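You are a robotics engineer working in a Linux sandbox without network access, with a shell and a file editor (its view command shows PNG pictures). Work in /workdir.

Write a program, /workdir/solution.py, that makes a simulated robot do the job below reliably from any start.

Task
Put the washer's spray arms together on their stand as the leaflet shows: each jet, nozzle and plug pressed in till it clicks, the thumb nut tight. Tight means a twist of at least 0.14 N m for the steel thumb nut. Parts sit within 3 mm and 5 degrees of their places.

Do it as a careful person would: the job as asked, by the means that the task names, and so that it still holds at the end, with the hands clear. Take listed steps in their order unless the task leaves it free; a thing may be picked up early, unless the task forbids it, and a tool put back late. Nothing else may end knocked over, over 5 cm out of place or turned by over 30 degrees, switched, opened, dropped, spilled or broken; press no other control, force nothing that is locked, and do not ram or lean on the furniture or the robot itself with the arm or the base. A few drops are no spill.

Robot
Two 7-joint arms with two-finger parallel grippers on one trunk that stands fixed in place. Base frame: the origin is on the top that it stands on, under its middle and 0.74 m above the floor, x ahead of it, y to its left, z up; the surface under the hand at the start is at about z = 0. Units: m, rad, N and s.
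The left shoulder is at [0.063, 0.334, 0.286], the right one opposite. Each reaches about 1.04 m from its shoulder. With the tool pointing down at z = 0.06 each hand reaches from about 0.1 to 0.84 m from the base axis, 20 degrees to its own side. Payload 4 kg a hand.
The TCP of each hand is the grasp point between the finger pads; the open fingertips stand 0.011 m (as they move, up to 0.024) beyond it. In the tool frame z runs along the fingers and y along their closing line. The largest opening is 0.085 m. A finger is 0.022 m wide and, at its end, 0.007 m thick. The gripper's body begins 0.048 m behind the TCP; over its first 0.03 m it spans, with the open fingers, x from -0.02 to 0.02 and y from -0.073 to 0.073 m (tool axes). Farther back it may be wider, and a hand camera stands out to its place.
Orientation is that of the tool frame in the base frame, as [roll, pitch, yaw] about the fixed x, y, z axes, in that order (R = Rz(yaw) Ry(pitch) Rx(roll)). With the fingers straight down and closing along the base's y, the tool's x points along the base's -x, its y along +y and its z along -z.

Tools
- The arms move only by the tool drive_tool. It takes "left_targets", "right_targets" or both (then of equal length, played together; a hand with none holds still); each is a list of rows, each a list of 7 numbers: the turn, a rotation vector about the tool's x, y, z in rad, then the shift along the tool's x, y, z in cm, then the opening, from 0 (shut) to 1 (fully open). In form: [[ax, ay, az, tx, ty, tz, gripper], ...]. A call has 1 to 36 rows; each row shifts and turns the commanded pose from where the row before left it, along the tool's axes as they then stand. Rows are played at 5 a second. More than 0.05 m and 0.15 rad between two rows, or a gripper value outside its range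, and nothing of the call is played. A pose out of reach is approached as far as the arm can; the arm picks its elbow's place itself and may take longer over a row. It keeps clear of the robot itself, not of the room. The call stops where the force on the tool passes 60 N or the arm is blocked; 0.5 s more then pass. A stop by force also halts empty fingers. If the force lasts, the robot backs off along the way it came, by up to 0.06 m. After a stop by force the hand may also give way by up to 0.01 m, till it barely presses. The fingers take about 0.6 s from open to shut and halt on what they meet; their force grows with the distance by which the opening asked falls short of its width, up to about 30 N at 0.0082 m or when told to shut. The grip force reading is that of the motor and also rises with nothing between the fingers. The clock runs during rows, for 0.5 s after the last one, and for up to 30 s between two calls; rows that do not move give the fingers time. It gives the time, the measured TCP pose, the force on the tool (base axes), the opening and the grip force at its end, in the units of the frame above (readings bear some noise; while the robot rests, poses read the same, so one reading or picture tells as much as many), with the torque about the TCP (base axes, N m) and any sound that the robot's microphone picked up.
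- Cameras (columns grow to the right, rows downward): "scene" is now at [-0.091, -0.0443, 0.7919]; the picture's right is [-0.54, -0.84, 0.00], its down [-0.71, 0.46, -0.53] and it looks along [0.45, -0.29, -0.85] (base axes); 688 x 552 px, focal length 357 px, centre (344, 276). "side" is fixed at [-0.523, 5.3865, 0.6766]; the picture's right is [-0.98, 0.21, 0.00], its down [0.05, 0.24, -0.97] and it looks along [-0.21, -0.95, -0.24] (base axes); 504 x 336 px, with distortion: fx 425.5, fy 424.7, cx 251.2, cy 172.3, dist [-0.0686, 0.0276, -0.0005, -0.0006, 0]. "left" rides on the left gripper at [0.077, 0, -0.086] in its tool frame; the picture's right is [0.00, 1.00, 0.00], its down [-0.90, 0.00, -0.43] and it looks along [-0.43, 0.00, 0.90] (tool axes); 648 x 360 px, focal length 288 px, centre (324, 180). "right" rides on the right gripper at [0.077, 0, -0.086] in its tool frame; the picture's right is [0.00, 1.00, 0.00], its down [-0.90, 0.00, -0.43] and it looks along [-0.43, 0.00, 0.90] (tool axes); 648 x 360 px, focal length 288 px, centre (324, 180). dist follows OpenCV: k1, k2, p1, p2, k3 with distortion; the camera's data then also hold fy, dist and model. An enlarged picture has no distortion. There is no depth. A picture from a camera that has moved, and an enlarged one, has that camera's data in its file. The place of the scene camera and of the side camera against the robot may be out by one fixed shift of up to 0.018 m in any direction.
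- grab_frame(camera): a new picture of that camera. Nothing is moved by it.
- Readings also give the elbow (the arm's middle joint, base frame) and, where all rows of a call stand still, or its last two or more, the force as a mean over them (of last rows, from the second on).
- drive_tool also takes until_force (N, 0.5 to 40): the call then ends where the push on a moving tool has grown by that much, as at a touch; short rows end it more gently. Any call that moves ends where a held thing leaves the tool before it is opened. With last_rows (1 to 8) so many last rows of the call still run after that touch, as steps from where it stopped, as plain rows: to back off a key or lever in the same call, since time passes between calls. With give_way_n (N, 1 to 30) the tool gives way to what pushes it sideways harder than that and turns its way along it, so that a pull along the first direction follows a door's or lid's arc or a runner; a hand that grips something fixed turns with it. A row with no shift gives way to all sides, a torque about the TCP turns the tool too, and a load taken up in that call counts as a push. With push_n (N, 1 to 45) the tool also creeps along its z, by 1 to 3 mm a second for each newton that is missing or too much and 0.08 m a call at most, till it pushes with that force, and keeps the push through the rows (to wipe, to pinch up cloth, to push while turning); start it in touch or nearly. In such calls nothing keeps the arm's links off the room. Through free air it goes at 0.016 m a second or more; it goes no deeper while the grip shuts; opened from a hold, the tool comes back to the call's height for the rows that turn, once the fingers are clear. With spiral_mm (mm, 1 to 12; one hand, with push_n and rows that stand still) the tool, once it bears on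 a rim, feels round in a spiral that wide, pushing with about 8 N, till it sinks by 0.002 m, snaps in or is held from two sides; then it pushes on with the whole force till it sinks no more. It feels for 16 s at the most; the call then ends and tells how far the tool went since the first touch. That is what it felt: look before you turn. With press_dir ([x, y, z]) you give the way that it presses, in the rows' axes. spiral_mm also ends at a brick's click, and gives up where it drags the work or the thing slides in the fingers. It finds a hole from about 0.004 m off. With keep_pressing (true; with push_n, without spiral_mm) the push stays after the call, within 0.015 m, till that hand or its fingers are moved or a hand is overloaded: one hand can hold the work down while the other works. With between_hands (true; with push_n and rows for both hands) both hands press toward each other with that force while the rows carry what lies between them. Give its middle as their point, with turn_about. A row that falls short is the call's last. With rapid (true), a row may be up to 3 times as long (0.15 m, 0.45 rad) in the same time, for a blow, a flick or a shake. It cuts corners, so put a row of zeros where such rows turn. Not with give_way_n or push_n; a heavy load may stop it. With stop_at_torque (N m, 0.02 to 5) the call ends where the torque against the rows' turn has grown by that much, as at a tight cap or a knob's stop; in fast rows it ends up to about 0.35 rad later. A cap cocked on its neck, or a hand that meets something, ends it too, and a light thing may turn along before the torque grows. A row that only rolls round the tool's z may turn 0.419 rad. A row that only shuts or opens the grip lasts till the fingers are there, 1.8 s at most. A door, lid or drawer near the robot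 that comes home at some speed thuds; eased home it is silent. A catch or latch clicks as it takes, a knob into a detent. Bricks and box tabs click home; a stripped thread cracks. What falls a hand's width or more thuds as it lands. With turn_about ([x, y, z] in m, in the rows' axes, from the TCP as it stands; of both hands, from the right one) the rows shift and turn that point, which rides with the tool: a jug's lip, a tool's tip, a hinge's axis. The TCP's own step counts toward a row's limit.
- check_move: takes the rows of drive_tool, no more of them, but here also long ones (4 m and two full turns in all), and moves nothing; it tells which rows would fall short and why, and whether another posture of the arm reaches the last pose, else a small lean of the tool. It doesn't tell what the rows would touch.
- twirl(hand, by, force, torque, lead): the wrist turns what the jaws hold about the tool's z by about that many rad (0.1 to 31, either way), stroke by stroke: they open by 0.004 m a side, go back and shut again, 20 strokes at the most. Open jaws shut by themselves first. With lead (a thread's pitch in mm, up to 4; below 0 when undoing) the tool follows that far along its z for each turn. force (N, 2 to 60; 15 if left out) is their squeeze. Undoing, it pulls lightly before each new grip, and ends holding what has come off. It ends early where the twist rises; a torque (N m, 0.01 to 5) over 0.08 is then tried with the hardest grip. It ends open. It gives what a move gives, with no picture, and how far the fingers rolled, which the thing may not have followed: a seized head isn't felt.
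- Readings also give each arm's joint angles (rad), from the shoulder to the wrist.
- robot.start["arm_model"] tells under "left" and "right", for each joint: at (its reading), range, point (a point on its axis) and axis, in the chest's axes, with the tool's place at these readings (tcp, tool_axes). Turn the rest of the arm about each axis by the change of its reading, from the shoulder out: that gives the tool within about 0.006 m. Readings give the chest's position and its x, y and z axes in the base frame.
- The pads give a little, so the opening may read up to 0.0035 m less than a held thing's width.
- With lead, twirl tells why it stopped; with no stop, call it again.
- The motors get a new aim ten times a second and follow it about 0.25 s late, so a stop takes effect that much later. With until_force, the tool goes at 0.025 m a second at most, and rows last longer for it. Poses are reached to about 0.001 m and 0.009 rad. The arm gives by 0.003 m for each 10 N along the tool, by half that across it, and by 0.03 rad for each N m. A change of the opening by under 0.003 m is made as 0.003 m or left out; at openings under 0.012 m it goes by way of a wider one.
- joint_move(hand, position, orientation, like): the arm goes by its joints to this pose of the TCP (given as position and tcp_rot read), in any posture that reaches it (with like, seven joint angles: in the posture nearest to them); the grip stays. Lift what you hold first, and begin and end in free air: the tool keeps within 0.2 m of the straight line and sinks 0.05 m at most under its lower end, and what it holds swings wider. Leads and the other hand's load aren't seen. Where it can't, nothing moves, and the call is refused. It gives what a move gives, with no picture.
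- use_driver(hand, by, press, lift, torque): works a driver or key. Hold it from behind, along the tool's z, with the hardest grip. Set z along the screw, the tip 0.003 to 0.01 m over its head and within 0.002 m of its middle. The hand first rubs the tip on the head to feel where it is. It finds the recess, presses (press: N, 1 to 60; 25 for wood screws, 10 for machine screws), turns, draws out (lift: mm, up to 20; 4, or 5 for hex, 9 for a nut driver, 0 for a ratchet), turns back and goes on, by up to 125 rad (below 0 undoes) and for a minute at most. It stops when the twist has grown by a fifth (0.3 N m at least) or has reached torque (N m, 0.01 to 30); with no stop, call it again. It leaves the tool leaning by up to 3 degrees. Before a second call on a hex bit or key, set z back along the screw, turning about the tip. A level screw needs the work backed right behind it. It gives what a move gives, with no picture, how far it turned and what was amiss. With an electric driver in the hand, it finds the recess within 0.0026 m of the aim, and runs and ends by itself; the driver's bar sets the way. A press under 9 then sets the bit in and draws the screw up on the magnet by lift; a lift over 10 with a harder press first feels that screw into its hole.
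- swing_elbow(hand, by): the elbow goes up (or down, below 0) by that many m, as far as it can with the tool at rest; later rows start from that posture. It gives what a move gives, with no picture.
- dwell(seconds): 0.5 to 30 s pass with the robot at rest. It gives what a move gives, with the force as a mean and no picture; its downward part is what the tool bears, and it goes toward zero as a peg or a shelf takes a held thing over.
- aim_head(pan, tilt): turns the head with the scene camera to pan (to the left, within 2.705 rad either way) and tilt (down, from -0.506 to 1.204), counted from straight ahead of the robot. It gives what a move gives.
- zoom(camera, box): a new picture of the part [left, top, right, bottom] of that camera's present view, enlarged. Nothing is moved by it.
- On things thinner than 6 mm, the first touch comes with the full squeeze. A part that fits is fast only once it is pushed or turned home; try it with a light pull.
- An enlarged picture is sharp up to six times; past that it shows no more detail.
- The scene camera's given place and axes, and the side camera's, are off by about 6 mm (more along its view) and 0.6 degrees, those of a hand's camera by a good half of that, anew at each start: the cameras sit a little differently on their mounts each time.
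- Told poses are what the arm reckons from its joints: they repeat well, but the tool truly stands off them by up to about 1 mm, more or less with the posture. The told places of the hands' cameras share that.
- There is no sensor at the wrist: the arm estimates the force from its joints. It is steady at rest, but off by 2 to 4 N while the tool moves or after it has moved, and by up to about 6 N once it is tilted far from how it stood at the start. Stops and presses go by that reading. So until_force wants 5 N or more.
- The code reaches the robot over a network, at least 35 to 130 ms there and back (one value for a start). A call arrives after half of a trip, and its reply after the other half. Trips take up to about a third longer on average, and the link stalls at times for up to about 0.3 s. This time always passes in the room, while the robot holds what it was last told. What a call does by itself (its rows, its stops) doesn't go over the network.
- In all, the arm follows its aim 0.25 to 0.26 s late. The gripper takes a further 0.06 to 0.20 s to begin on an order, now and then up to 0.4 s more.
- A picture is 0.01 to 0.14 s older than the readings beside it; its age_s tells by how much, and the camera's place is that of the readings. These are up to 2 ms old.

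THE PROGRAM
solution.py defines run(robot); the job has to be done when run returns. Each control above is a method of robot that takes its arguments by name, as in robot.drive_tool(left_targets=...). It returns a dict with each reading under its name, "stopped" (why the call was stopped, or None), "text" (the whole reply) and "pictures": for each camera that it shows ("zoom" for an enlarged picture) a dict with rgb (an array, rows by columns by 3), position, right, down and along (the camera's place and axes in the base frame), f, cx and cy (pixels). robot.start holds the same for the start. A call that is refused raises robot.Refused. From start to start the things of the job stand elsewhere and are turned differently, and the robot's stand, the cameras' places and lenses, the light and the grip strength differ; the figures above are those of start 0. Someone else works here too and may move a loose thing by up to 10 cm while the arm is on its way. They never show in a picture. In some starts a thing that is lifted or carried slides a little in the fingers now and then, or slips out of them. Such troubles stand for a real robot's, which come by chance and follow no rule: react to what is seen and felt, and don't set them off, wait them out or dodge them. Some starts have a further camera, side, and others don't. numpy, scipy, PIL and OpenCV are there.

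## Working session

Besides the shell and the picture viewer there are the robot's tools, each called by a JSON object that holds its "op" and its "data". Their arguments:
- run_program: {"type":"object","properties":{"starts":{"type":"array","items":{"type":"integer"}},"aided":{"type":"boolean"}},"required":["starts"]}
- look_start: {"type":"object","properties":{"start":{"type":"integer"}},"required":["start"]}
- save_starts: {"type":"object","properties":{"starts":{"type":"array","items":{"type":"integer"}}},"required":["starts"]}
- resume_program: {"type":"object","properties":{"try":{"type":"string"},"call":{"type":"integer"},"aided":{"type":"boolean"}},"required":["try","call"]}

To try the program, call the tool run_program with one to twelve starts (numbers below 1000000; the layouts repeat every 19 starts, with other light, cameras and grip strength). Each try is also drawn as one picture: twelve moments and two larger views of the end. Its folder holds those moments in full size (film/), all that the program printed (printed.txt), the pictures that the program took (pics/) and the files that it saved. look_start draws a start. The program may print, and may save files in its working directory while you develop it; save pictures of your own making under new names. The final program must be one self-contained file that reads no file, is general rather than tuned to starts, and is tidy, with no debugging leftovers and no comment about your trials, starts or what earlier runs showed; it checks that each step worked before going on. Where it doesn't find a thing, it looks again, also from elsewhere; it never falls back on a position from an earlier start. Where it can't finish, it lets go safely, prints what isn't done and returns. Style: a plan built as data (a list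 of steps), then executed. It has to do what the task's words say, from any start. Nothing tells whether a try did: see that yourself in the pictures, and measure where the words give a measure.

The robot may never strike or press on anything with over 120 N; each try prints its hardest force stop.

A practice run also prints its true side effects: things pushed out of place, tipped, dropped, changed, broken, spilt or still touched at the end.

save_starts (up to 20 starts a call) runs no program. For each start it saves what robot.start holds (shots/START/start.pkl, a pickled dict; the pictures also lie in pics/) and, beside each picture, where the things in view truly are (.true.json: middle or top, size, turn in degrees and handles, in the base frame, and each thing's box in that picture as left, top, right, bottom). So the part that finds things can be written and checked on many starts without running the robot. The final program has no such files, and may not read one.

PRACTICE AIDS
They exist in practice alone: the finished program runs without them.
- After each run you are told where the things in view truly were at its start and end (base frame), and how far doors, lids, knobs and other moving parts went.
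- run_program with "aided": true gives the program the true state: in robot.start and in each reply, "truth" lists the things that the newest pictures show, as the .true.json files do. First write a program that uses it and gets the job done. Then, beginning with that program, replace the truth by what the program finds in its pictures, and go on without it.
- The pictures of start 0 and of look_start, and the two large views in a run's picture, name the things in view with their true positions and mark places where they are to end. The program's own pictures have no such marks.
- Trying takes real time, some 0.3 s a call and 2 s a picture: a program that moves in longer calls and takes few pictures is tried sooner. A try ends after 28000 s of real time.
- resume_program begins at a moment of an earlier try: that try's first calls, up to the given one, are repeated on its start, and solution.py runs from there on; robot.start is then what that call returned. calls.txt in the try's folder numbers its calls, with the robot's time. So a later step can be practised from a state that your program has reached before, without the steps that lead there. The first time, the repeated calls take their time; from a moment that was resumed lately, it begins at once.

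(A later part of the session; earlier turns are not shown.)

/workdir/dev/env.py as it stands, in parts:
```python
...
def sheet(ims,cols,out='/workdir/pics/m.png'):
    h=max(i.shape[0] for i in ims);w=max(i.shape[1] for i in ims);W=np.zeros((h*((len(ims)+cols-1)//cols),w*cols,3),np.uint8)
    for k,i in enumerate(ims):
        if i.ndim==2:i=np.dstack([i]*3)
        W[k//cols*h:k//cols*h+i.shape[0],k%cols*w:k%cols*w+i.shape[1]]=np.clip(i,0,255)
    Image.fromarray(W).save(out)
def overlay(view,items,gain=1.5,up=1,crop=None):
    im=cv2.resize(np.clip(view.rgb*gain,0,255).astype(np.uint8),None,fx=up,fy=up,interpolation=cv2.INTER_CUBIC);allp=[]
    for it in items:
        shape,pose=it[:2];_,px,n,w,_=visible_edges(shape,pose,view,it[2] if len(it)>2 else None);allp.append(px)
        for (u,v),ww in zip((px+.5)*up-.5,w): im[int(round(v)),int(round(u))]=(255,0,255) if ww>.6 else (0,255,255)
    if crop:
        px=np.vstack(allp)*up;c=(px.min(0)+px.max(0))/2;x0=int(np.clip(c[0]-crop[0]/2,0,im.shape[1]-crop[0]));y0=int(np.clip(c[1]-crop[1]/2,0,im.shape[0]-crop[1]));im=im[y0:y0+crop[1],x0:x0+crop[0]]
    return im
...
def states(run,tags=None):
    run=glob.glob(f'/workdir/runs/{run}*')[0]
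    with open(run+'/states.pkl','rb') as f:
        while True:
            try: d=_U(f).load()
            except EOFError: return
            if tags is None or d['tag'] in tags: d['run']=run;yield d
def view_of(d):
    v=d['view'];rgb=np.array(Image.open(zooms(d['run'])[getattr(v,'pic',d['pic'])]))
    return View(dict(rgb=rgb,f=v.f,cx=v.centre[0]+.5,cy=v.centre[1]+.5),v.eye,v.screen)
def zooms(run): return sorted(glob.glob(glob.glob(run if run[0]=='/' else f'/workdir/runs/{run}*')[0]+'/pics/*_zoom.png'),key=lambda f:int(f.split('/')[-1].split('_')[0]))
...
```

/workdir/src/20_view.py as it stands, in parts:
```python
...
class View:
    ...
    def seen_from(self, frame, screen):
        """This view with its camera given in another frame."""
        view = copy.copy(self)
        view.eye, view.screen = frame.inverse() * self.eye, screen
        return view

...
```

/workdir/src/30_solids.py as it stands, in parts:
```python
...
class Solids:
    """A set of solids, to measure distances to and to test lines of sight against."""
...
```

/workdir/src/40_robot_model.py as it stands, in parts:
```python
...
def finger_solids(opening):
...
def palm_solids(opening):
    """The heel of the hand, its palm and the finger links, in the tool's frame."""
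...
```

```bash
cd /workdir && cat > /tmp/a.py <<'E'
exec(open('/workdir/dev/env.py').read())
ims=[]
for run,pics in (('043_start27',[22]),('043_start29',[95,99])):
    for d in states(run,('seated',)):
        if d['pic'] in pics:
            v=view_of(d);r,shown,h=d['result'];seat=d['seat']
            ims.append(overlay(v,[(seat.kind.shape,r.pose)],gain=1.3));ims.append(overlay(v,[(seat.kind.shape,shown)],gain=1.3))
sheet(ims,2)
E
python3 /tmp/a.py; grep -h 'seated pic' runs/04[123]*/log.txt | wc -l; cat src/34_fit.py src/50_parts.py
```

```text
407
# ---------------------------------------------------------------- fitting shapes to pictures

Fit = namedtuple("Fit", "pose support seen state")


def freedom(shift, rotation=(0.0, 0.0, 0.0), axes=np.eye(3)):
    """How far a pose may be off along and about three axes, as the columns of a matrix of twists."""
    twists = np.zeros((6, 6))
    twists[:3, :3], twists[3:, 3:] = axes * shift, axes * rotation
    return twists


def twisted(pose, twist):
    return Pose(pose.p + twist[:3], turn(twist[3:]) @ pose.R)


def visible_edges(shape, pose, view, screen):
    """The edge points in a view: their places, pixels, normals in the picture and weights; and the share in view."""
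    points, tangents, weights = shape.edges(pose.into(view.eye.p))
    points = pose.out(points)
    pixels = view.pixels(points)
    runs = view.pixels(points + 0.0005 * tangents @ pose.R.T) - pixels
    keep = view.holds(pixels, 3.0) & (view.eye.into(points)[:, 2] > 0.02)
    for solids in (view.screen, screen):
        if solids is not None and keep.any():
            keep[keep] = ~solids.hide(view.eye.p, points[keep] + 0.001 * unit(view.eye.p - points[keep]))
    lengths = np.linalg.norm(runs, axis=1) * np.maximum(view.eye.into(points)[:, 2], 0.02) / view.f / 0.0005
    weights = weights * np.minimum(lengths, 1.0)
    normals = unit(runs[keep])[:, ::-1] * (1.0, -1.0)
    return points[keep], pixels[keep], normals, weights[keep], weights[keep].sum() / (weights.sum() + 1e-9)


def edge_candidates(view, pixels, normals, reach):
    """Offsets along each normal at which the colour changes sharply, and how much each counts (0 to 1)."""
    offsets = np.arange(-reach - 2.0, reach + 3.0)
    middles = pixels[:, None] + offsets[:, None] * normals[:, None]
    along = normals[:, None, ::-1] * (1.0, -1.0)
    profiles = sum(view.sample(view.smooth, middles + k * along) for k in (-1.5, 0.0, 1.5)) / 3
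    slopes = np.linalg.norm(profiles[:, 2:] - profiles[:, :-2], axis=2) / 2
    before, here, after = slopes[:, :-2], slopes[:, 1:-1], slopes[:, 2:]
    is_peak = (here >= before) & (here > after)
    places = offsets[2:-2] + 0.5 * (before - after) / np.minimum(before - 2 * here + after, -1e-6) * is_peak
    strengths = here ** 4 / (here ** 4 + view.faint ** 4) * is_peak
    return places, strengths * np.sqrt(here / (ndimage.maximum_filter1d(here, 9, axis=1) + 1e-6))


def fit(sights, pose, twists, screen=None, start=None, reaches=(8, 4, 3, 2)):
    """The pose near `pose` in which the shapes lie best on their views' edges; `sights` pairs shapes and views.
    Also tells the share of the edges that were found, the share that was in view and how much of each twist it took."""
    now = start or pose
    state = np.linalg.lstsq(twists, np.concatenate([now.p - pose.p, turn_of(now.R @ pose.R.T)]), rcond=None)[0]
    for reach in reaches:
        rows, seen = [], 0.0
        for shape, view in sights:
            points, pixels, normals, weights, share = visible_edges(shape, now, view, screen)
            seen = max(seen, share)
            if len(points) < 4:
                continue
            motions = twists[:3].T[:, None] + np.cross(twists[3:].T[:, None], points - now.p)
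            slopes = np.einsum("kni,ni->nk", view.pixels(points + 0.01 * motions) - pixels, normals) / 0.01
            noise = math.hypot(0.4, 0.00006 / view.pixel_size(points.mean(0)))
            rows.append((slopes, *edge_candidates(view, pixels, normals, reach), weights,
                         np.full(len(points), noise), np.full(len(points), 1 / (1 + weights.sum() / 60))))
        if not rows:
            return Fit(now, 0.0, 0.0, state)
        slopes, places, strengths, weights, noise, thinning = (np.concatenate(column) for column in zip(*rows))
        step, every = np.zeros(len(state)), np.arange(len(slopes))
        for width in np.geomspace(0.6 * reach, 0.3 * reach, 4):
            misses = places - (slopes @ step)[:, None]
            merits = strengths * np.exp(-0.5 * (misses / np.maximum(width, 1.5 * noise)[:, None]) ** 2)
            best = merits.argmax(1)
            trust = merits[every, best] * weights * thinning / noise ** 2
            knowledge = slopes.T @ (slopes * trust[:, None]) + np.eye(len(state))
            step = np.linalg.solve(knowledge, slopes.T @ (trust * places[every, best]) - state)
        state += step
        now = twisted(pose, twists @ state)
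    support = float(merits[every, best] @ weights / weights.sum())
    return Fit(now, support, seen, state)


def lattice(reach, step, axes=np.eye(3)):
    """Shifts on a grid that reaches so far along each of three axes."""
    ticks_along = [step * np.arange(-math.floor(r / step + 0.5), math.floor(r / step + 0.5) + 1) for r in reach]
    return np.stack(np.meshgrid(*ticks_along), -1).reshape(-1, 3) @ axes.T


def scan(shape, poses, views, reach, step, screen=None, axes=np.eye(3), count=1):
    """The few of the poses, each shifted over a grid, whose edges agree best with the views', best first."""
    shifts, found = lattice(reach, step, axes), []
    for pose in poses:
        scores, total = np.zeros(len(shifts)), 1e-9
        for view in views:
            points, _, normals, weights, _ = visible_edges(shape, pose, view, screen)
            if len(points) < 4:
                continue
            stride = math.ceil(len(points) / 200)
            points, normals, weights = points[::stride], normals[::stride], stride * weights[::stride]
            field, scale = view.edge_field(step / view.pixel_size(points.mean(0)))
            pixels = (view.pixels(points + shifts[:, None]) + 0.5) * scale - 0.5
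            doubled = np.column_stack([normals[:, 0] ** 2 - normals[:, 1] ** 2, 2 * normals[:, 0] * normals[:, 1]])
            scores += np.einsum("kni,ni->k", view.sample(field, pixels, cv2.BORDER_CONSTANT), doubled * weights[:, None])
            total += weights.sum()
        for _ in range(count):
            best = scores.argmax()
            found.append((scores[best] / total, pose.shifted(shifts[best])))
            scores[np.linalg.norm(shifts - shifts[best], axis=1) < 2.5 * step] = -1e9
    return [pose for _, pose in sorted(found, key=lambda entry: -entry[0])[:count]]


def best_fit(shape, starts, views, twists, screen=None, reaches=(6, 4, 3, 2), prior=None, size_doubt=0.007):
    """The best supported of the fits from several starts; each is its own prior unless one is given.
    How large a shape looks tells little of its distance, so a shift along the line of sight is fitted and left out."""
    sights, fits = [(shape, view) for view in views], []
    for start in starts:
        blur = np.concatenate([size_doubt * (start.p - views[0].eye.p), np.zeros(3)])
        result = fit(sights, prior or start, np.column_stack([twists, blur]), screen, start, reaches)
        fits.append(result._replace(pose=result.pose.shifted(-blur[:3] * result.state[-1])))
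    return max(fits, key=lambda result: result.support * math.sqrt(min(result.seen, 0.5))
               * math.exp(-0.02 * result.state @ result.state if prior else 0.0))
# ---------------------------------------------------------------- the stand and the parts (sizes in mm)

PLATE_TOP, FLANGE_TOP, SPINDLE_TOP = 0.006, 0.024, 0.1175
SADDLE_HALF = 0.00565
PLATE_HALF = np.array([0.104, 0.134])
HOLE_RADII = (4.65, 3.7)
SADDLES = ((106.0, 24.8, 33.7, 43.6, 0.0), (82.8, 18.7, 79.4, 88.8, math.pi / 2))


def box(low, high):
    return block(Pose(), np.array(low) / 1000, np.array(high) / 1000)


def saddle(distance, half_width, seat, top, yaw):
    """A fork that holds a spray arm, across the y axis and then turned by `yaw`."""
    ear = [(half_width, top - 2), (half_width - 2, top), (half_width - 3.7, top), (half_width - 5.7, top - 2),
           (half_width - 5.7, seat)]
    shape = prism([(-half_width, 6), (half_width, 6), *ear, *[(-x, y) for x, y in ear[::-1]]], -5.65, 5.65, 0.003)
    shape.solids = [box((-half_width, 6, -5.65), (half_width, seat, 5.65))] + [
        box((side * half_width, seat, -5.65), (side * (half_width - 5.7), top, 5.65)) for side in (1, -1)]
    return shape.at(flat_pose(0, 0, yaw) * Pose((0.0, distance / 1000, 0.0), turn((math.pi / 2, 0.0, 0.0))))


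def stand_shape():
    shape = prism(rounded(208, 267.5, 1, 1), 0, 6, 0.005)
    shape.solids = [box((-104, -134, 0), (104, 134, 6))]
    shape += lathe([(24, 6), (24, 10), (20, 10), (20, 24), (7, 24), (7, 102), (4, 106), (4, 116.5), (3, 117.5),
                    (0, 117.5)], 0.002)
    for *sizes, yaw in SADDLES:
        shape += saddle(*sizes, yaw) + saddle(*sizes, yaw + math.pi)
    return shape


def leaflet_shape():
    """The leaflet's outline and frame lines, from the middle of its foot; it leans back toward x."""
    shape = Shape()
    for (y0, z0), (y1, z1) in (
            *[((-210, z), (210, z)) for z in (0, 297)], *[((y, 0), (y, 297)) for y in (-210, 210)],
            *[((-202, z), (202, z)) for z in (93, 181)], ((0, 8), (0, 265)),
            *[((y, 93), (y, 265)) for y in (-101, 101)]):
        shape += line((0, y0, z0), (0, y1, z1), 0.008)
    shape.solids = [box((0, -214, 0), (30, 214, 297)), box((-6, -220, 45), (36, 220, 303))]
    shape = shape.at(Pose((0.0, 0.0, 0.006), about_y(math.radians(30.3))))
    shape.solids += [box((0, -214, 0), (60, 214, 6)), box((60, -214, 0), (199, 214, 100)),
                     box((110, -220, 100), (199, 220, 196))]
    return shape


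def pad_shape(opening):
    """The edges of the finger pads that the hand's own camera sees."""
    inner, tip = 500 * opening + 3.6 * opening, 1000 * fingertip(opening)
    base, shape = tip - 37.5, Shape()
    for side in (1, -1):
        for (x0, y0, z0), (x1, y1, z1) in (
                ((11, 6.65, base + 1), (11, 6.65, tip - 8)), ((11, 1.55, base + 1), (11, 1.55, tip - 5)),
                ((11, 2, base), (11, 6, base)), ((9.4, 1, tip - 1), (9.4, 6, tip - 1)),
                ((-11, 0, base + 3), (-11, 0, tip - 7)), ((-6, 0, tip), (6, 0, tip)),
                ((10, 1.55, base), (-10, 1.55, base))):
            shape += line((x0, side * (inner + y0), z0), (x1, side * (inner + y1), z1), 0.0007)
    return shape


class Kind:
    """A sort of part. Its form is a washer or a bar, with the origin under its middle, or a peg, with the origin
    in its shoulder, the head up and the stem down."""

    def __init__(self, name, form, colour, shape, radius, height, **sizes):
        self.name, self.form, self.colour, self.shape = name, form, colour, shape
        self.radius, self.height = radius / 1000, height / 1000
        self.stem = sizes.get("stem", 0.0) / 1000
        self.half_length = sizes.get("half_length", radius) / 1000
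        self.barrel = sizes.get("barrel", height) / 1000
        self.holes = [side * x / 1000 for x in sizes.get("holes", ()) for side in (1, -1)]
        self.points = np.vstack([surface(solid, 0.008) for solid in shape.solids])


def washer(name, colour, radius, height, hole, outer_chamfer, inner_chamfer, hub=0.0):
    """A ring; a narrower hub under it does not show from above."""
    shape = lathe([(hole, hub), (radius - outer_chamfer, hub), (radius, hub + outer_chamfer),
                   (radius, height - outer_chamfer), (radius - outer_chamfer, height), (hole + inner_chamfer, height),
                   (hole, height - inner_chamfer), (hole, hub)], 0.0015)
    shape.solids = [drum(Pose(), radius / 1000, 0.0, (height - inner_chamfer) / 1000)]
    return Kind(name, "washer", colour, shape, radius, height)


def bar(name, colour, length, width, height, corner, holes, hole_radius, hub):
    shape = prism(rounded(length, width, corner), 0, height, 0.004) + hub
    shape.solids.append(box((1 - length / 2, -width / 2, 0), (length / 2 - 1, width / 2, height)))
    for x in holes:
        shape += bore(x, 0, height, hole_radius) + bore(-x, 0, height, hole_radius)
    return Kind(name, "bar", colour, shape, width / 2, height, half_length=length / 2, holes=holes)


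def peg(name, colour, radius, barrel, crown, height, stem_radius, stem):
    shape = lathe([(0, -stem), (stem_radius - 1.3, -stem), (stem_radius, 1.9 - stem), (stem_radius, 0), (radius, 0),
                   (radius, barrel), (crown, height), (0, height)], 0.0007)
    return Kind(name, "peg", colour, shape, radius, height, stem=stem, barrel=barrel)


STAND, LEAFLET = stand_shape(), leaflet_shape()
RING = washer("bearing ring", "green", 18, 10, 7.5, 0.7, 1.1)
SLEEVE = washer("spacer sleeve", "black", 12.9, 22, 7.5, 0.5, 1.0)
BUSH = washer("brass bush", "yellow", 13.95, 8, 7.5, 0.5, 1.0)
NUT = washer("thumb nut", "steel", 14.95, 16, 4.35, 0.75, 0.45, hub=5.3)
WASH_ARM = bar("wash arm", "steel", 340, 35.9, 18, 12, (154, 122, 90, 55), HOLE_RADII[0], lathe(
    [(16.3, 18), (16.3, 23.4), (15.7, 24), (8.7, 24), (7.7, 23), (7.7, 20)], 0.002))
RINSE_ARM = bar("rinse arm", "grey", 250, 24, 16, 8, (106, 58), HOLE_RADII[1], bore(0, 0, 16, 7.3))
PLUG = peg("black end plug", "black", 8.8, 12.5, 7.3, 14.05, 4.4, 10)
ORANGE_JET = peg("orange jet", "orange", 8.42, 11.1, 5.4, 15.1, 4.4, 10)
BLUE_JET = peg("blue jet", "blue", 8.42, 11.1, 5.4, 15.1, 4.4, 10)
NOZZLE = peg("red nozzle", "red", 6.88, 10.5, 4.0, 13.95, 3.4, 9)
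KINDS = (WASH_ARM, RINSE_ARM, RING, SLEEVE, BUSH, NUT, PLUG, ORANGE_JET, BLUE_JET, NOZZLE)


class Thing:
    """A part at a pose, and how well the pictures bore that out."""

    def __init__(self, kind, pose, merit=1.0):
        self.kind, self.pose, self.merit = kind, pose, merit

    @property
    def middle(self):
        return self.pose.out((0.0, 0.0, self.kind.height / 2))

    @property
    def axis(self):
        return self.pose.R[:, 2]

    @property
    def points(self):
        return self.pose.out(self.kind.points)

    @property
    def foot(self):
        return self.points[:, 2].min()

    @property
    def is_lying(self):
        return abs(self.axis[2]) < 0.9

    def solids(self, margin=0.0):
        return moved(self.kind.shape.solids, self.pose, margin)

    def sinks_into(self, solids):
        return Solids(solids).clearance(np.vstack([self.points, self.middle])) < -0.003

    def overlaps(self, other):
        return self.sinks_into(other.solids()) or other.sinks_into(self.solids())


def solids_of(things, margin=0.0):
    return [solid for thing in things for solid in thing.solids(margin)]


def resting(kind, middle, axis, level):
    """The pose of a part that rests at a level with its middle over a point; its axis is level, up or down."""
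    height = kind.radius if abs(axis[2]) < 0.7 else kind.height / 2
    return axis_pose(np.array([middle[0], middle[1], level + height]) - np.array(axis) * kind.height / 2, axis)
```

View /workdir/pics/m.png

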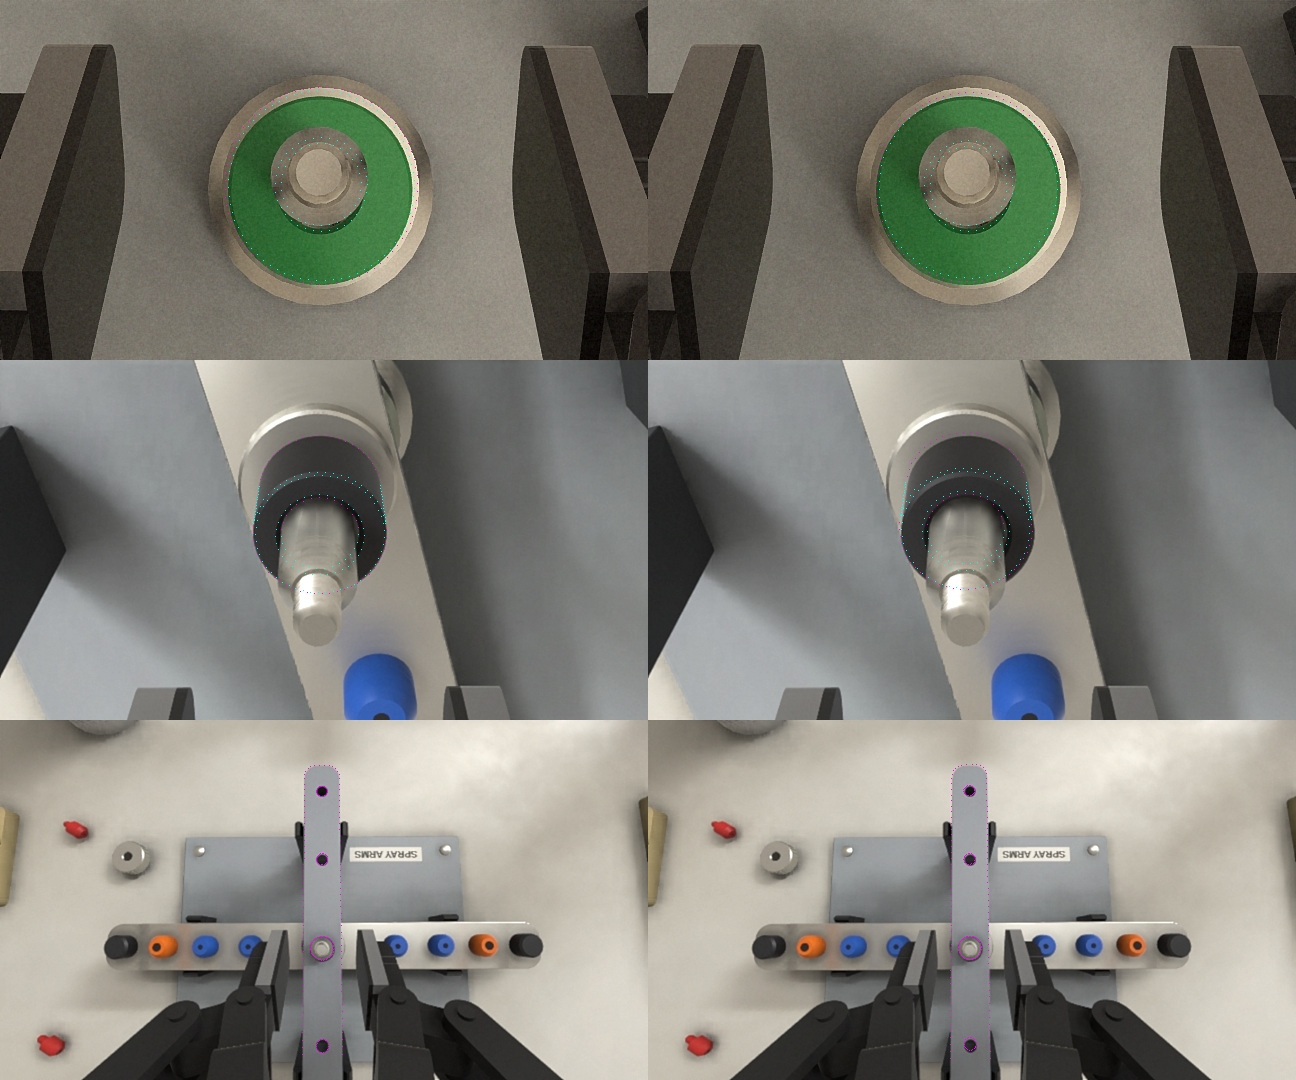

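```bash
cd /workdir && awk -F'[# ]' '$2>660 && $2<760' runs/043_start22/log.txt | cut -c1-220
```

```text
#662 1119s  gripped spacer sleeve -0.27 cost 0.27 w 25.9
#664 1124s  travel right True [ 379.3 -254.   173.6] yaw -30 lean -15 0.2s
#666 1124s   hold pic 84 sup 0.86 seen 1.00 size 0.2 moved [ 0.6 -0.1  0.7] [ 0.2  0.1 -0.1] 
#666 1124s   seat pic 84 sup 0.66 seen 0.19 size -0.2 shift [-2.2  0.8  0.4] yaw 0.14
#669 1125s   hold pic 85 sup 0.84 seen 1.00 size 0.1 moved [ 0.  -0.2  0.1] [ 0.2  0.2 -0.1] 
#669 1125s   seat pic 85 sup 0.63 seen 0.21 size -0.3 shift [-2.3  0.6  0.4] yaw 0.12
#674 1131s  feel short 0.7 F [0.5 0.7 2.1] w 25.9
#674 1131s  lowered height 0.5
#677 1133s   seat pic 86 sup 0.64 seen 0.17 size -0.1 shift [-2.3  0.7  0.3] yaw 0.05
#677 1133s   seated pic 86 sup 0.83 seen 0.69 size 0.3 height 0.1 tilt 0.1 
#677 1133s STEP fit the rinse arm (0, 0, 80) real 2348 cpu 328
#679 1140s  travel right True [ 213.1 -459.1  118.4] yaw -6 lean -23 0.2s
#681 1140s   survey pic 87 2.5s loose 7 boards 2 ['m0.83 [-2.9  0.7  0.2] ']
#684 1150s  feel short 0.8 F [-2.9 -2.7 -0.6] w 35.8
#686 1152s  gripped rinse arm -0.40 cost 1.09 w 24.0
#688 1156s  travel right True [ 382.4 -251.5  165.8] yaw 0 lean -23 0.3s
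#690 1156s   hold pic 88 sup 0.83 seen 0.77 size -0.0 moved [ 0.9 -0.   0.5] [ 0.  -0.5  0.1] 
#690 1156s   seat pic 88 sup 0.68 seen 0.17 size 0.1 shift [-1.7  0.2  0.2] yaw -0.02
#693 1157s   hold pic 89 sup 0.84 seen 0.77 size -0.1 moved [ 0.1 -0.1 -0. ] [0.1 0.2 0. ] 
#693 1157s   seat pic 89 sup 0.69 seen 0.19 size 0.0 shift [-1.9  0.3  0.3] yaw 0.03
#698 1163s  feel short 0.6 F [-3.1 -3.2  0.6] w 24.0
#698 1163s  lowered height -0.1
#701 1165s   seat pic 90 sup 0.72 seen 0.28 size 0.1 shift [-1.6  0.3  0.2] yaw 0.00
#701 1165s   seated pic 90 sup 0.68 seen 0.62 size 0.4 height 0.7 tilt 0.2 
#701 1165s STEP fit the red nozzle (58, 0, 96) real 2393 cpu 336
#704 1177s  travel right True [ 372.3 -533.5   59.9] yaw 90 lean 52 0.4s
#706 1177s   survey pic 91 1.9s loose 6 boards 2 ['m0.85 [ 1.   0.4 -0.1] ']
#710 1183s  feel short 0.7 F [-2.2 -0.5 -1.6] w 25.9
#712 1185s  gripped red nozzle 0.90 cost 0.49 w 14.1
#714 1196s  travel right True [ 433.  -233.1  135.3] yaw 90 lean -38 0.8s
#716 1196s   hold pic 92 sup 0.60 seen 1.00 size 0.1 moved [-0.4  0.1 -0.3] [ 0.  -0.7 -0. ] 
#716 1196s   seat pic 92 sup 0.87 seen 0.19 size 0.0 shift [-1.9  0.2 -0.1] yaw 0.35
#719 1197s   hold pic 93 sup 0.60 seen 0.93 size 0.1 moved [ 0.1 -0.   0.1] [ 0.   0.1 -0. ] 
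#719 1197s   seat pic 93 sup 0.86 seen 0.19 size 0.1 shift [-1.8  0.1 -0.3] yaw 0.31
#724 1201s  bear right -0.0:1 0.0:4
#725 1201s   hold pic 94 sup 0.62 seen 1.00 size 0.0 moved [-0.1 -0.  -0. ] [ 0.  -0.3 -0. ] 
#725 1201s   seat pic 94 sup 0.82 seen 0.14 size 0.1 shift [-1.9  0.1 -0.2] yaw 0.30
#725 1201s  sound -3.30309513594977 [-3.3  2.1  1.2]
#736 1210s  bear right 1.2:0 1.8:1 2.4:2 3.5:3 3.9:6 4.8:7 5.6:9 6.2:11 8.5:10 8.5:13
#737 1210s   hold pic 95 sup 0.61 seen 0.54 size 0.5 moved [-3.4  0.1  3.7] [-0.2  3.2  0.2] 
#737 1210s   seat pic 95 sup 0.77 seen 0.09 size -0.1 shift [-1.1  0.4 -0.3] yaw 0.40
#737 1210s  stuck False
#737 1210s  lowered height None
#738 1212s !! fit the red nozzle: the red nozzle does not go in
#740 1214s  berths 264 7.9s
#743 1231s  travel right True [432.4 -64.9  63.4] yaw 120 lean 49 0.6s
#745 1234s  feel short 1.7 F [-2.1  0.1  1.5] w 14.1
#747 1235s  laid down [ 50.  200.    6.9]
#751 1237s   survey pic 96 3.5s loose 6 boards 2 ['m0.42 [-0.2  0.5  0.6] ']
#754 1244s  feel short 1.0 F [-0.2  0.5 -1.3] w 24.3
#756 1246s  gripped red nozzle 0.90 cost 0.17 w 14.1
```

```bash
cd /workdir && cat > /tmp/a.py <<'E'
exec(open('/workdir/dev/env.py').read())
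z=zooms('043_start22')
sheet([np.array(Image.open(z[i])) for i in (92,93,94,95,96,97,98,99)],2)
E
python3 /tmp/a.py; awk -F'[# ]' '$2>=756 && $2<830' runs/043_start22/log.txt | cut -c1-220; ls runs/043_start22/film | head -20
```

```text
#756 1246s  gripped red nozzle 0.90 cost 0.17 w 14.1
#760 1256s  travel right True [ 428.5 -234.5  135.3] yaw 105 lean -38 0.7s
#762 1256s   hold pic 97 sup 0.50 seen 0.93 size -0.3 moved [2.4 0.1 1.3] [ 0.8 -9.3 -0.6] 
#762 1256s   seat pic 97 sup 0.12 seen 0.19 size 0.4 shift [ 0.6 -0.1 -0.4] yaw -0.60
#765 1259s   hold pic 98 sup 0.52 seen 0.96 size -0.3 moved [ 0.  -0.  -0.1] [ 0.  -0.2 -0. ] 
#765 1259s   seat pic 98 sup 0.13 seen 0.18 size 0.3 shift [ 1.1 -0.5  0.3] yaw 0.22
#766 1262s  travel right True [ 432.4 -239.4  140.1] yaw 90 lean -29 0.0s
#768 1262s   hold pic 99 sup 0.54 seen 0.93 size -0.2 moved [ 0.  -0.  -0.1] [ 0.1 -1.  -0. ] 
#768 1262s   seat pic 99 sup 0.16 seen 0.15 size 0.1 shift [ 0.4  0.1 -0.2] yaw 0.38
#769 1264s  travel right True [ 435.4 -240.1  140.2] yaw 75 lean -28 0.0s
#771 1264s   hold pic 100 sup 0.54 seen 0.96 size -0.2 moved [ 0.  -0.  -0.1] [ 0.1  0.1 -0.1] 
#771 1264s   seat pic 100 sup 0.13 seen 0.17 size -0.0 shift [-0.8 -2.   1.5] yaw 0.47
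#772 1267s  travel right True [ 438.2 -241.1  140.1] yaw 60 lean -28 0.0s
#774 1267s   hold pic 101 sup 0.52 seen 0.93 size -0.2 moved [-0.1  0.1 -0.1] [-0.1 -1.4  0. ] 
#774 1267s   seat pic 101 sup 0.12 seen 0.26 size 0.2 shift [ 2.3 -2.8  0.7] yaw 0.62
#775 1270s  travel right True [ 440.3 -243.3  140.3] yaw 45 lean -27 0.0s
#777 1270s   hold pic 102 sup 0.51 seen 0.88 size -0.2 moved [0.2 0.2 0. ] [-0.5  2.6  0.3] 
#777 1270s   seat pic 102 sup 0.16 seen 0.25 size -0.1 shift [-0.3  0.1  0.2] yaw -0.20
#778 1272s  travel right True [ 443.1 -245.   139.8] yaw 30 lean -29 0.0s
#780 1272s   hold pic 103 sup 0.53 seen 0.95 size -0.2 moved [ 0.1 -0.2 -0. ] [ 0.5 -1.  -0.3] 
#780 1272s   seat pic 103 sup 0.10 seen 0.26 size -0.0 shift [-0.   0.2  0. ] yaw -0.19
#781 1275s  travel right True [ 443.9 -247.9  140. ] yaw 15 lean -28 0.0s
#783 1275s   hold pic 104 sup 0.53 seen 0.96 size -0.2 moved [-0.  -0.  -0.1] [ 0.  -0.5 -0. ] 
#783 1275s   seat pic 104 sup 0.11 seen 0.18 size 0.4 shift [-0.3  0.3 -0.3] yaw 0.12
#783 1275s !! fit the red nozzle: the red nozzle could not be lined up
#785 1279s  berths 252 9.8s
#787 1301s  travel right True [494.8 -33.9  52.3] yaw -61 lean 62 0.5s
#789 1304s  feel short 0.6 F [-1.5  1.7  4.4] w 14.1
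#791 1305s  laid down [130.  200.    6.9]
#795 1308s   survey pic 105 1.5s loose 6 boards 2 ['m0.59 [-2.1  0.6  0.3] ']
#798 1313s  feel short 1.2 F [-2.   1.1  2.9] w 24.3
#800 1315s  gripped red nozzle 0.90 cost 0.03 w 14.1
#804 1325s  travel right True [ 448.4 -260.3  135.3] yaw -30 lean -39 1.1s
#806 1325s   hold pic 106 sup 0.66 seen 1.00 size -0.4 moved [2.4 0.1 1.3] [-0.2  4.3  0.2] 
#806 1325s   seat pic 106 sup 0.20 seen 0.36 size 0.0 shift [-0.3  2.3  1.5] yaw 0.25
#807 1327s  travel right True [ 446.1 -264.6  136.5] yaw -45 lean -43 0.0s
#809 1327s   hold pic 107 sup 0.67 seen 1.00 size -0.3 moved [ 0.1 -0.  -0.1] [-0.   0.2  0. ] 
#809 1327s   seat pic 107 sup 0.18 seen 0.29 size 0.1 shift [-1.  -0.3  0.4] yaw -0.26
#810 1329s  travel right True [ 442.2 -267.4  136.5] yaw -60 lean -43 0.0s
#812 1329s   hold pic 108 sup 0.68 seen 0.91 size -0.3 moved [ 0.   0.2 -0.1] [-0.5 -0.3  0.5] 
#812 1329s   seat pic 108 sup 0.23 seen 0.28 size 0.9 shift [1.7 3.1 0.7] yaw 0.06
#813 1331s  travel right True [ 437.6 -269.1  136.6] yaw -75 lean -43 0.0s
#815 1331s   hold pic 109 sup 0.67 seen 0.89 size -0.3 moved [ 0.  -0.1 -0.1] [ 0.1  0.1 -0.1] 
#815 1331s   seat pic 109 sup 0.22 seen 0.19 size -0.1 shift [1.  0.8 0.8] yaw -0.89
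#816 1333s  travel right True [ 432.9 -269.6  136.5] yaw -90 lean -43 0.0s
#818 1333s   hold pic 110 sup 0.67 seen 1.00 size -0.3 moved [ 0.1 -0.  -0.1] [ 0.3  0.4 -0.3] 
#818 1333s   seat pic 110 sup 0.16 seen 0.19 size 0.2 shift [-0.3  0.6  0.3] yaw 0.38
#819 1334s  travel right True [ 428.4 -269.   136.4] yaw -105 lean -43 0.0s
#821 1334s   hold pic 111 sup 0.67 seen 1.00 size -0.2 moved [ 0.1 -0.1 -0.1] [ 0.1  0.3 -0.1] 
#821 1334s   seat pic 111 sup 0.10 seen 0.23 size 0.4 shift [-1.4  1.3  0.3] yaw 0.06
#823 1345s  travel right True [ 424.  -235.7  136.3] yaw 120 lean -43 0.5s
#825 1345s   hold pic 112 sup 0.64 seen 1.00 size -0.3 moved [ 0.1 -0.1 -0.1] [ 0.2 -0.3 -0.2] 
#825 1345s   seat pic 112 sup 0.15 seen 0.23 size -0.8 shift [ 0.2  2.5 -0.9] yaw -1.13
#826 1348s  travel right True [ 437.7 -234.1  136.4] yaw 75 lean -43 0.2s
#828 1348s   hold pic 113 sup 0.68 seen 0.91 size -0.2 moved [ 0.   0.1 -0.1] [-0.2  0.   0.2] 
#828 1348s   seat pic 113 sup 0.16 seen 0.21 size -0.2 shift [-1.9 -0.3  1.5] yaw -0.13
#828 1348s !! fit the red nozzle: the red nozzle could not be lined up
00_0s.png
01_83s.png
02_163s.png
03_229s.png
04_342s.png
05_509s.png
06_630s.png
07_862s.png
08_1176s.png
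09_1468s.png
10_1721s.png
11_1948s.png
```

View /workdir/pics/m.png

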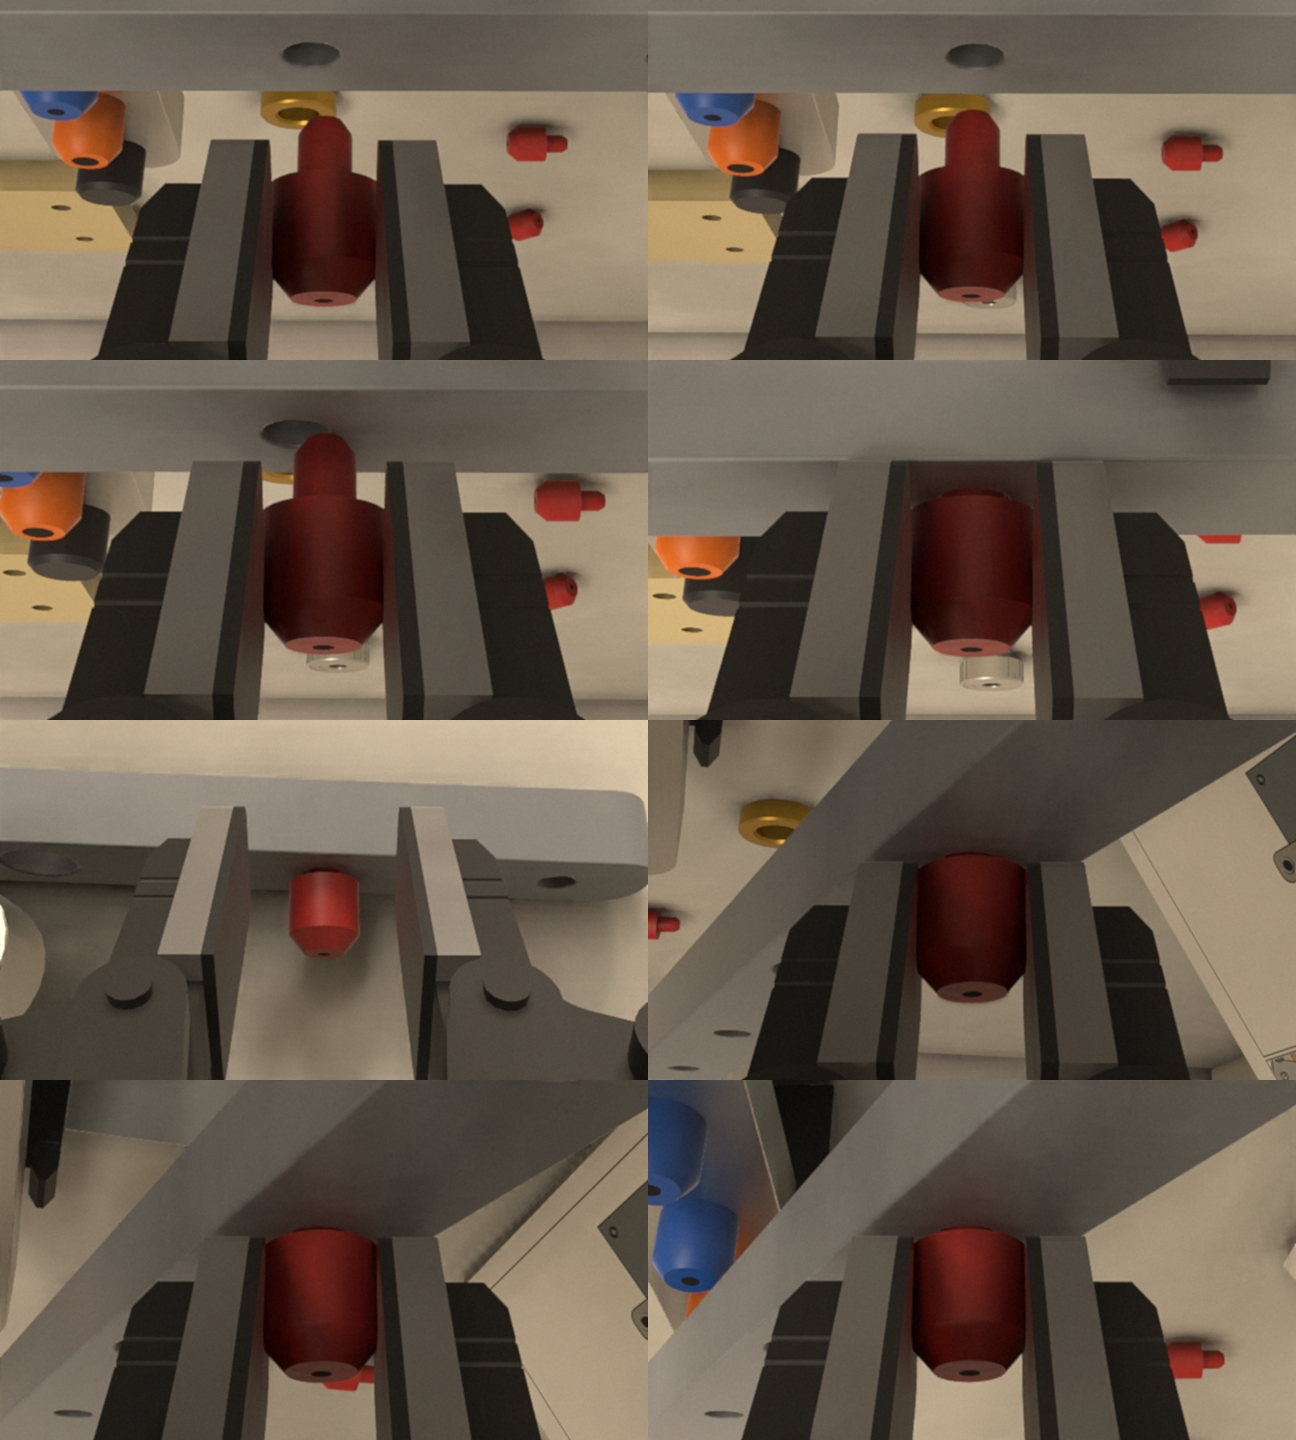

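```bash
cd /workdir && grep -c 'stuck True' runs/0[34]*/log.txt | awk -F: '{s+=$2} END {print s" true"}'; grep -B3 'stuck False' runs/0[34]*/log.txt | grep -v seat | cut -c6-200; grep -B2 'lowered height None' runs/04*/log.txt | grep -E 'bear|feel' | cut -c6-200
```

```text
300 true
038_start2/log.txt-#726 1163s  bear left 1.2:0 2.2:0 2.6:1 3.0:2 4.1:4 4.5:6 4.8:7 6.1:9 7.0:11 7.2:14
038_start2/log.txt-#727 1163s   hold pic 92 sup 0.60 seen 0.80 size 1.0 moved [-1.3  0.1 -0.5] [ 0.1 12.7 -0.1] 
038_start2/log.txt:#727 1163s  stuck False

038_start5/log.txt-#951 1624s  bear left 0.3:1 0.4:2 2.2:4 3.5:4(1.0,-0.3) 4.9:6(1.6,-0.3) 5.0:9(1.8,-0.3) 5.0:11(1.6,-0.3) 5.1:13(1.5,-0.3)
038_start5/log.txt-#952 1624s   hold pic 107 sup 0.62 seen 0.66 size 0.8 moved [0.4 0.3 0.6] [ 0.2  3.4 -0.2] 
038_start5/log.txt:#952 1624s  stuck False

041_start10/log.txt-#973 1666s  bear left 0.9:1 1.3:2 2.3:3 3.6:4 4.1:6 5.4:7 5.9:9 6.8:12
041_start10/log.txt-#974 1666s   hold pic 119 sup 0.69 seen 0.65 size 0.2 moved [0.1 0.1 0.2] [-0.3 -0.2  0.2] 
041_start10/log.txt:#974 1666s  stuck False

041_start11/log.txt-#839 1309s  bear right 0.8:1 1.2:2 2.0:4 3.5:5 5.4:6 6.1:8 6.3:10(0.8,-0.6) 6.6:13(1.0,-0.7)
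041_start11/log.txt-#840 1309s   hold pic 114 sup 0.59 seen 0.64 size -0.1 moved [-0.2  0.3 -0.2] [ 0.2  1.2 -0.2] 
041_start11/log.txt:#840 1309s  stuck False

041_start11/log.txt-#935 1429s  bear right 0.7:0 1.1:1 1.8:2 3.2:4 3.7:5 4.1:7 5.5:8 6.0:10 6.7:13
041_start11/log.txt-#936 1429s   hold pic 128 sup 0.65 seen 0.77 size 0.1 moved [-0.4  0.1 -0.2] [-0.9 -2.   0.6] 
041_start11/log.txt:#936 1429s  stuck False

041_start12/log.txt-#609 1007s  bear right 1.2:0 1.9:2 2.4:3 3.7:5 5.2:6 5.8:10 7.1:10 7.8:11 8.5:14
041_start12/log.txt-#610 1007s   hold pic 73 sup 0.64 seen 0.76 size 0.7 moved [-0.4 -0.1  0. ] [-0.8 -4.5  0.5] 
041_start12/log.txt:#610 1007s  stuck False

041_start14/log.txt-#1001 1791s  bear right 0.5:0 0.6:0 1.1:2 2.2:3 4.3:3(0.7,1.0) 5.9:6(1.7,1.0) 6.0:9(1.6,0.9) 6.0:12(1.5,1.0)
041_start14/log.txt-#1002 1791s   hold pic 133 sup 0.69 seen 0.70 size -0.1 moved [-0.1  0.  -0.1] [-0.  -0.2  0. ] 
041_start14/log.txt:#1002 1791s  stuck False

041_start3/log.txt-#213 427s  bear left 1.3:0 2.4:0 3.0:1 3.3:2 4.5:3 5.2:5 6.4:6 6.8:8 7.7:9 8.2:11 9.1:10 9.3:15
041_start3/log.txt-#214 427s   hold pic 39 sup 0.56 seen 0.77 size 0.7 moved [-1.4  0.  -0.7] [ -0.2 -11.5   0.1] 
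041_start3/log.txt:#214 427s  stuck False

041_start3/log.txt-#896 1348s  bear right 0.4:0 0.5:2 1.8:1 2.8:2 4.5:3(0.8,0.7) 5.5:5(1.5,0.7) 5.6:8(1.5,0.7) 5.7:10(1.4,0.7) 5.8:14(1.3,0.8)
041_start3/log.txt-#897 1348s   hold pic 107 sup 0.58 seen 0.81 size -0.1 moved [-0.1  0.2 -0.1] [-0.4 -0.2  0.3] 
041_start3/log.txt:#897 1348s  stuck False

041_start6/log.txt-#1038 1558s  bear right 0.4:1 0.9:2 2.2:4 2.9:6 5.3:4 6.3:8(0.9,0.6) 6.4:10(1.0,0.7) 6.4:13(0.9,0.8)
041_start6/log.txt-#1039 1558s   hold pic 152 sup 0.71 seen 0.64 size 0.5 moved [-0.2 -0.   0.1] [ 0.2 -2.4 -0.1] 
041_start6/log.txt:#1039 1558s  stuck False

041_start7/log.txt-#793 1283s  bear left 1.2:0 2.1:1 2.6:2 3.5:3 4.1:5 4.6:8 5.6:9 6.6:12
041_start7/log.txt-#794 1283s   hold pic 96 sup 0.49 seen 0.79 size 1.0 moved [-1.5 -0.  -0.6] [  0.1 -15.9  -0.1] 
041_start7/log.txt:#794 1283s  stuck False

041_start8/log.txt-#915 1349s  bear right 0.6:0 1.8:1 2.3:2 2.8:2 4.1:4 5.4:4 6.5:8(1.1,-0.7) 7.7:9(1.0,-1.4) 8.4:9(1.6,-1.3) 8.9:12(2.1,-1.2)
041_start8/log.txt-#916 1349s   hold pic 112 sup 0.66 seen 0.54 size 1.2 moved [-1.   0.1 -0.1] [-0.4  3.8  0.4] 
041_start8/log.txt:#916 1349s  stuck False

043_start19/log.txt-#616 1021s  bear right 0.6:0 1.5:1 2.0:2 2.8:3 3.0:6 3.9:7 5.7:8 6.7:8 7.2:11 7.5:13
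043_start19/log.txt-#617 1021s   hold pic 75 sup 0.68 seen 0.76 size 0.6 moved [-0.8 -0.  -0.3] [ 1.1 -8.7 -0.8] 
043_start19/log.txt:#617 1021s  stuck False

043_start22/log.txt-#736 1210s  bear right 1.2:0 1.8:1 2.4:2 3.5:3 3.9:6 4.8:7 5.6:9 6.2:11 8.5:10 8.5:13
043_start22/log.txt-#737 1210s   hold pic 95 sup 0.61 seen 0.54 size 0.5 moved [-3.4  0.1  3.7] [-0.2  3.2  0.2] 
043_start22/log.txt:#737 1210s  stuck False

043_start22/log.txt-#958 1543s  bear right 1.0:0 2.1:0 3.1:0 4.2:0 4.2:0 5.9:0 6.9:0 8.0:1 9.1:0 10.3:0 11.3:1
043_start22/log.txt-#959 1543s   hold pic 135 sup 0.78 seen 0.44 size 1.0 moved [-1.  -0.2 -0.2] [ 0.7 -0.5 -0.5] 
043_start22/log.txt:#959 1543s  stuck False
041_start3/log.txt-#1088 1588s  feel short 12.1 F [1.  1.4 2.3] w 28.8
```

```bash
cd /workdir && cat > /tmp/a.py <<'E'
exec(open('/workdir/dev/env.py').read())
ims=[]
for run,pic in (('038_start2',92),('041_start12',73),('041_start3',39),('041_start7',96),('043_start19',75),('041_start10',119)):
    z=zooms(run)
    for d in states(run,('hold',)):
        if d['pic'] in (pic-1,pic):
            v=view_of(d);arm=d['arm'];r=d['result']
            own=v.seen_from(arm.pose,Solids(finger_solids(arm.width)+palm_solids(arm.width)))
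            im=overlay(own,[(arm.held.kind.shape,r.pose)],gain=1.6)[:,100:548]
            peg=arm.pose*r.pose
            cv2.putText(im:=np.ascontiguousarray(im),'%s %d %.2f tilt %.0f'%(run[4:],d['pic'],r.support,math.degrees(math.acos(peg.R[2,2]))),(5,20),0,.6,(0,255,0),1);ims.append(im)
sheet(ims,4)
E
python3 /tmp/a.py
```

```text
(no output)
```

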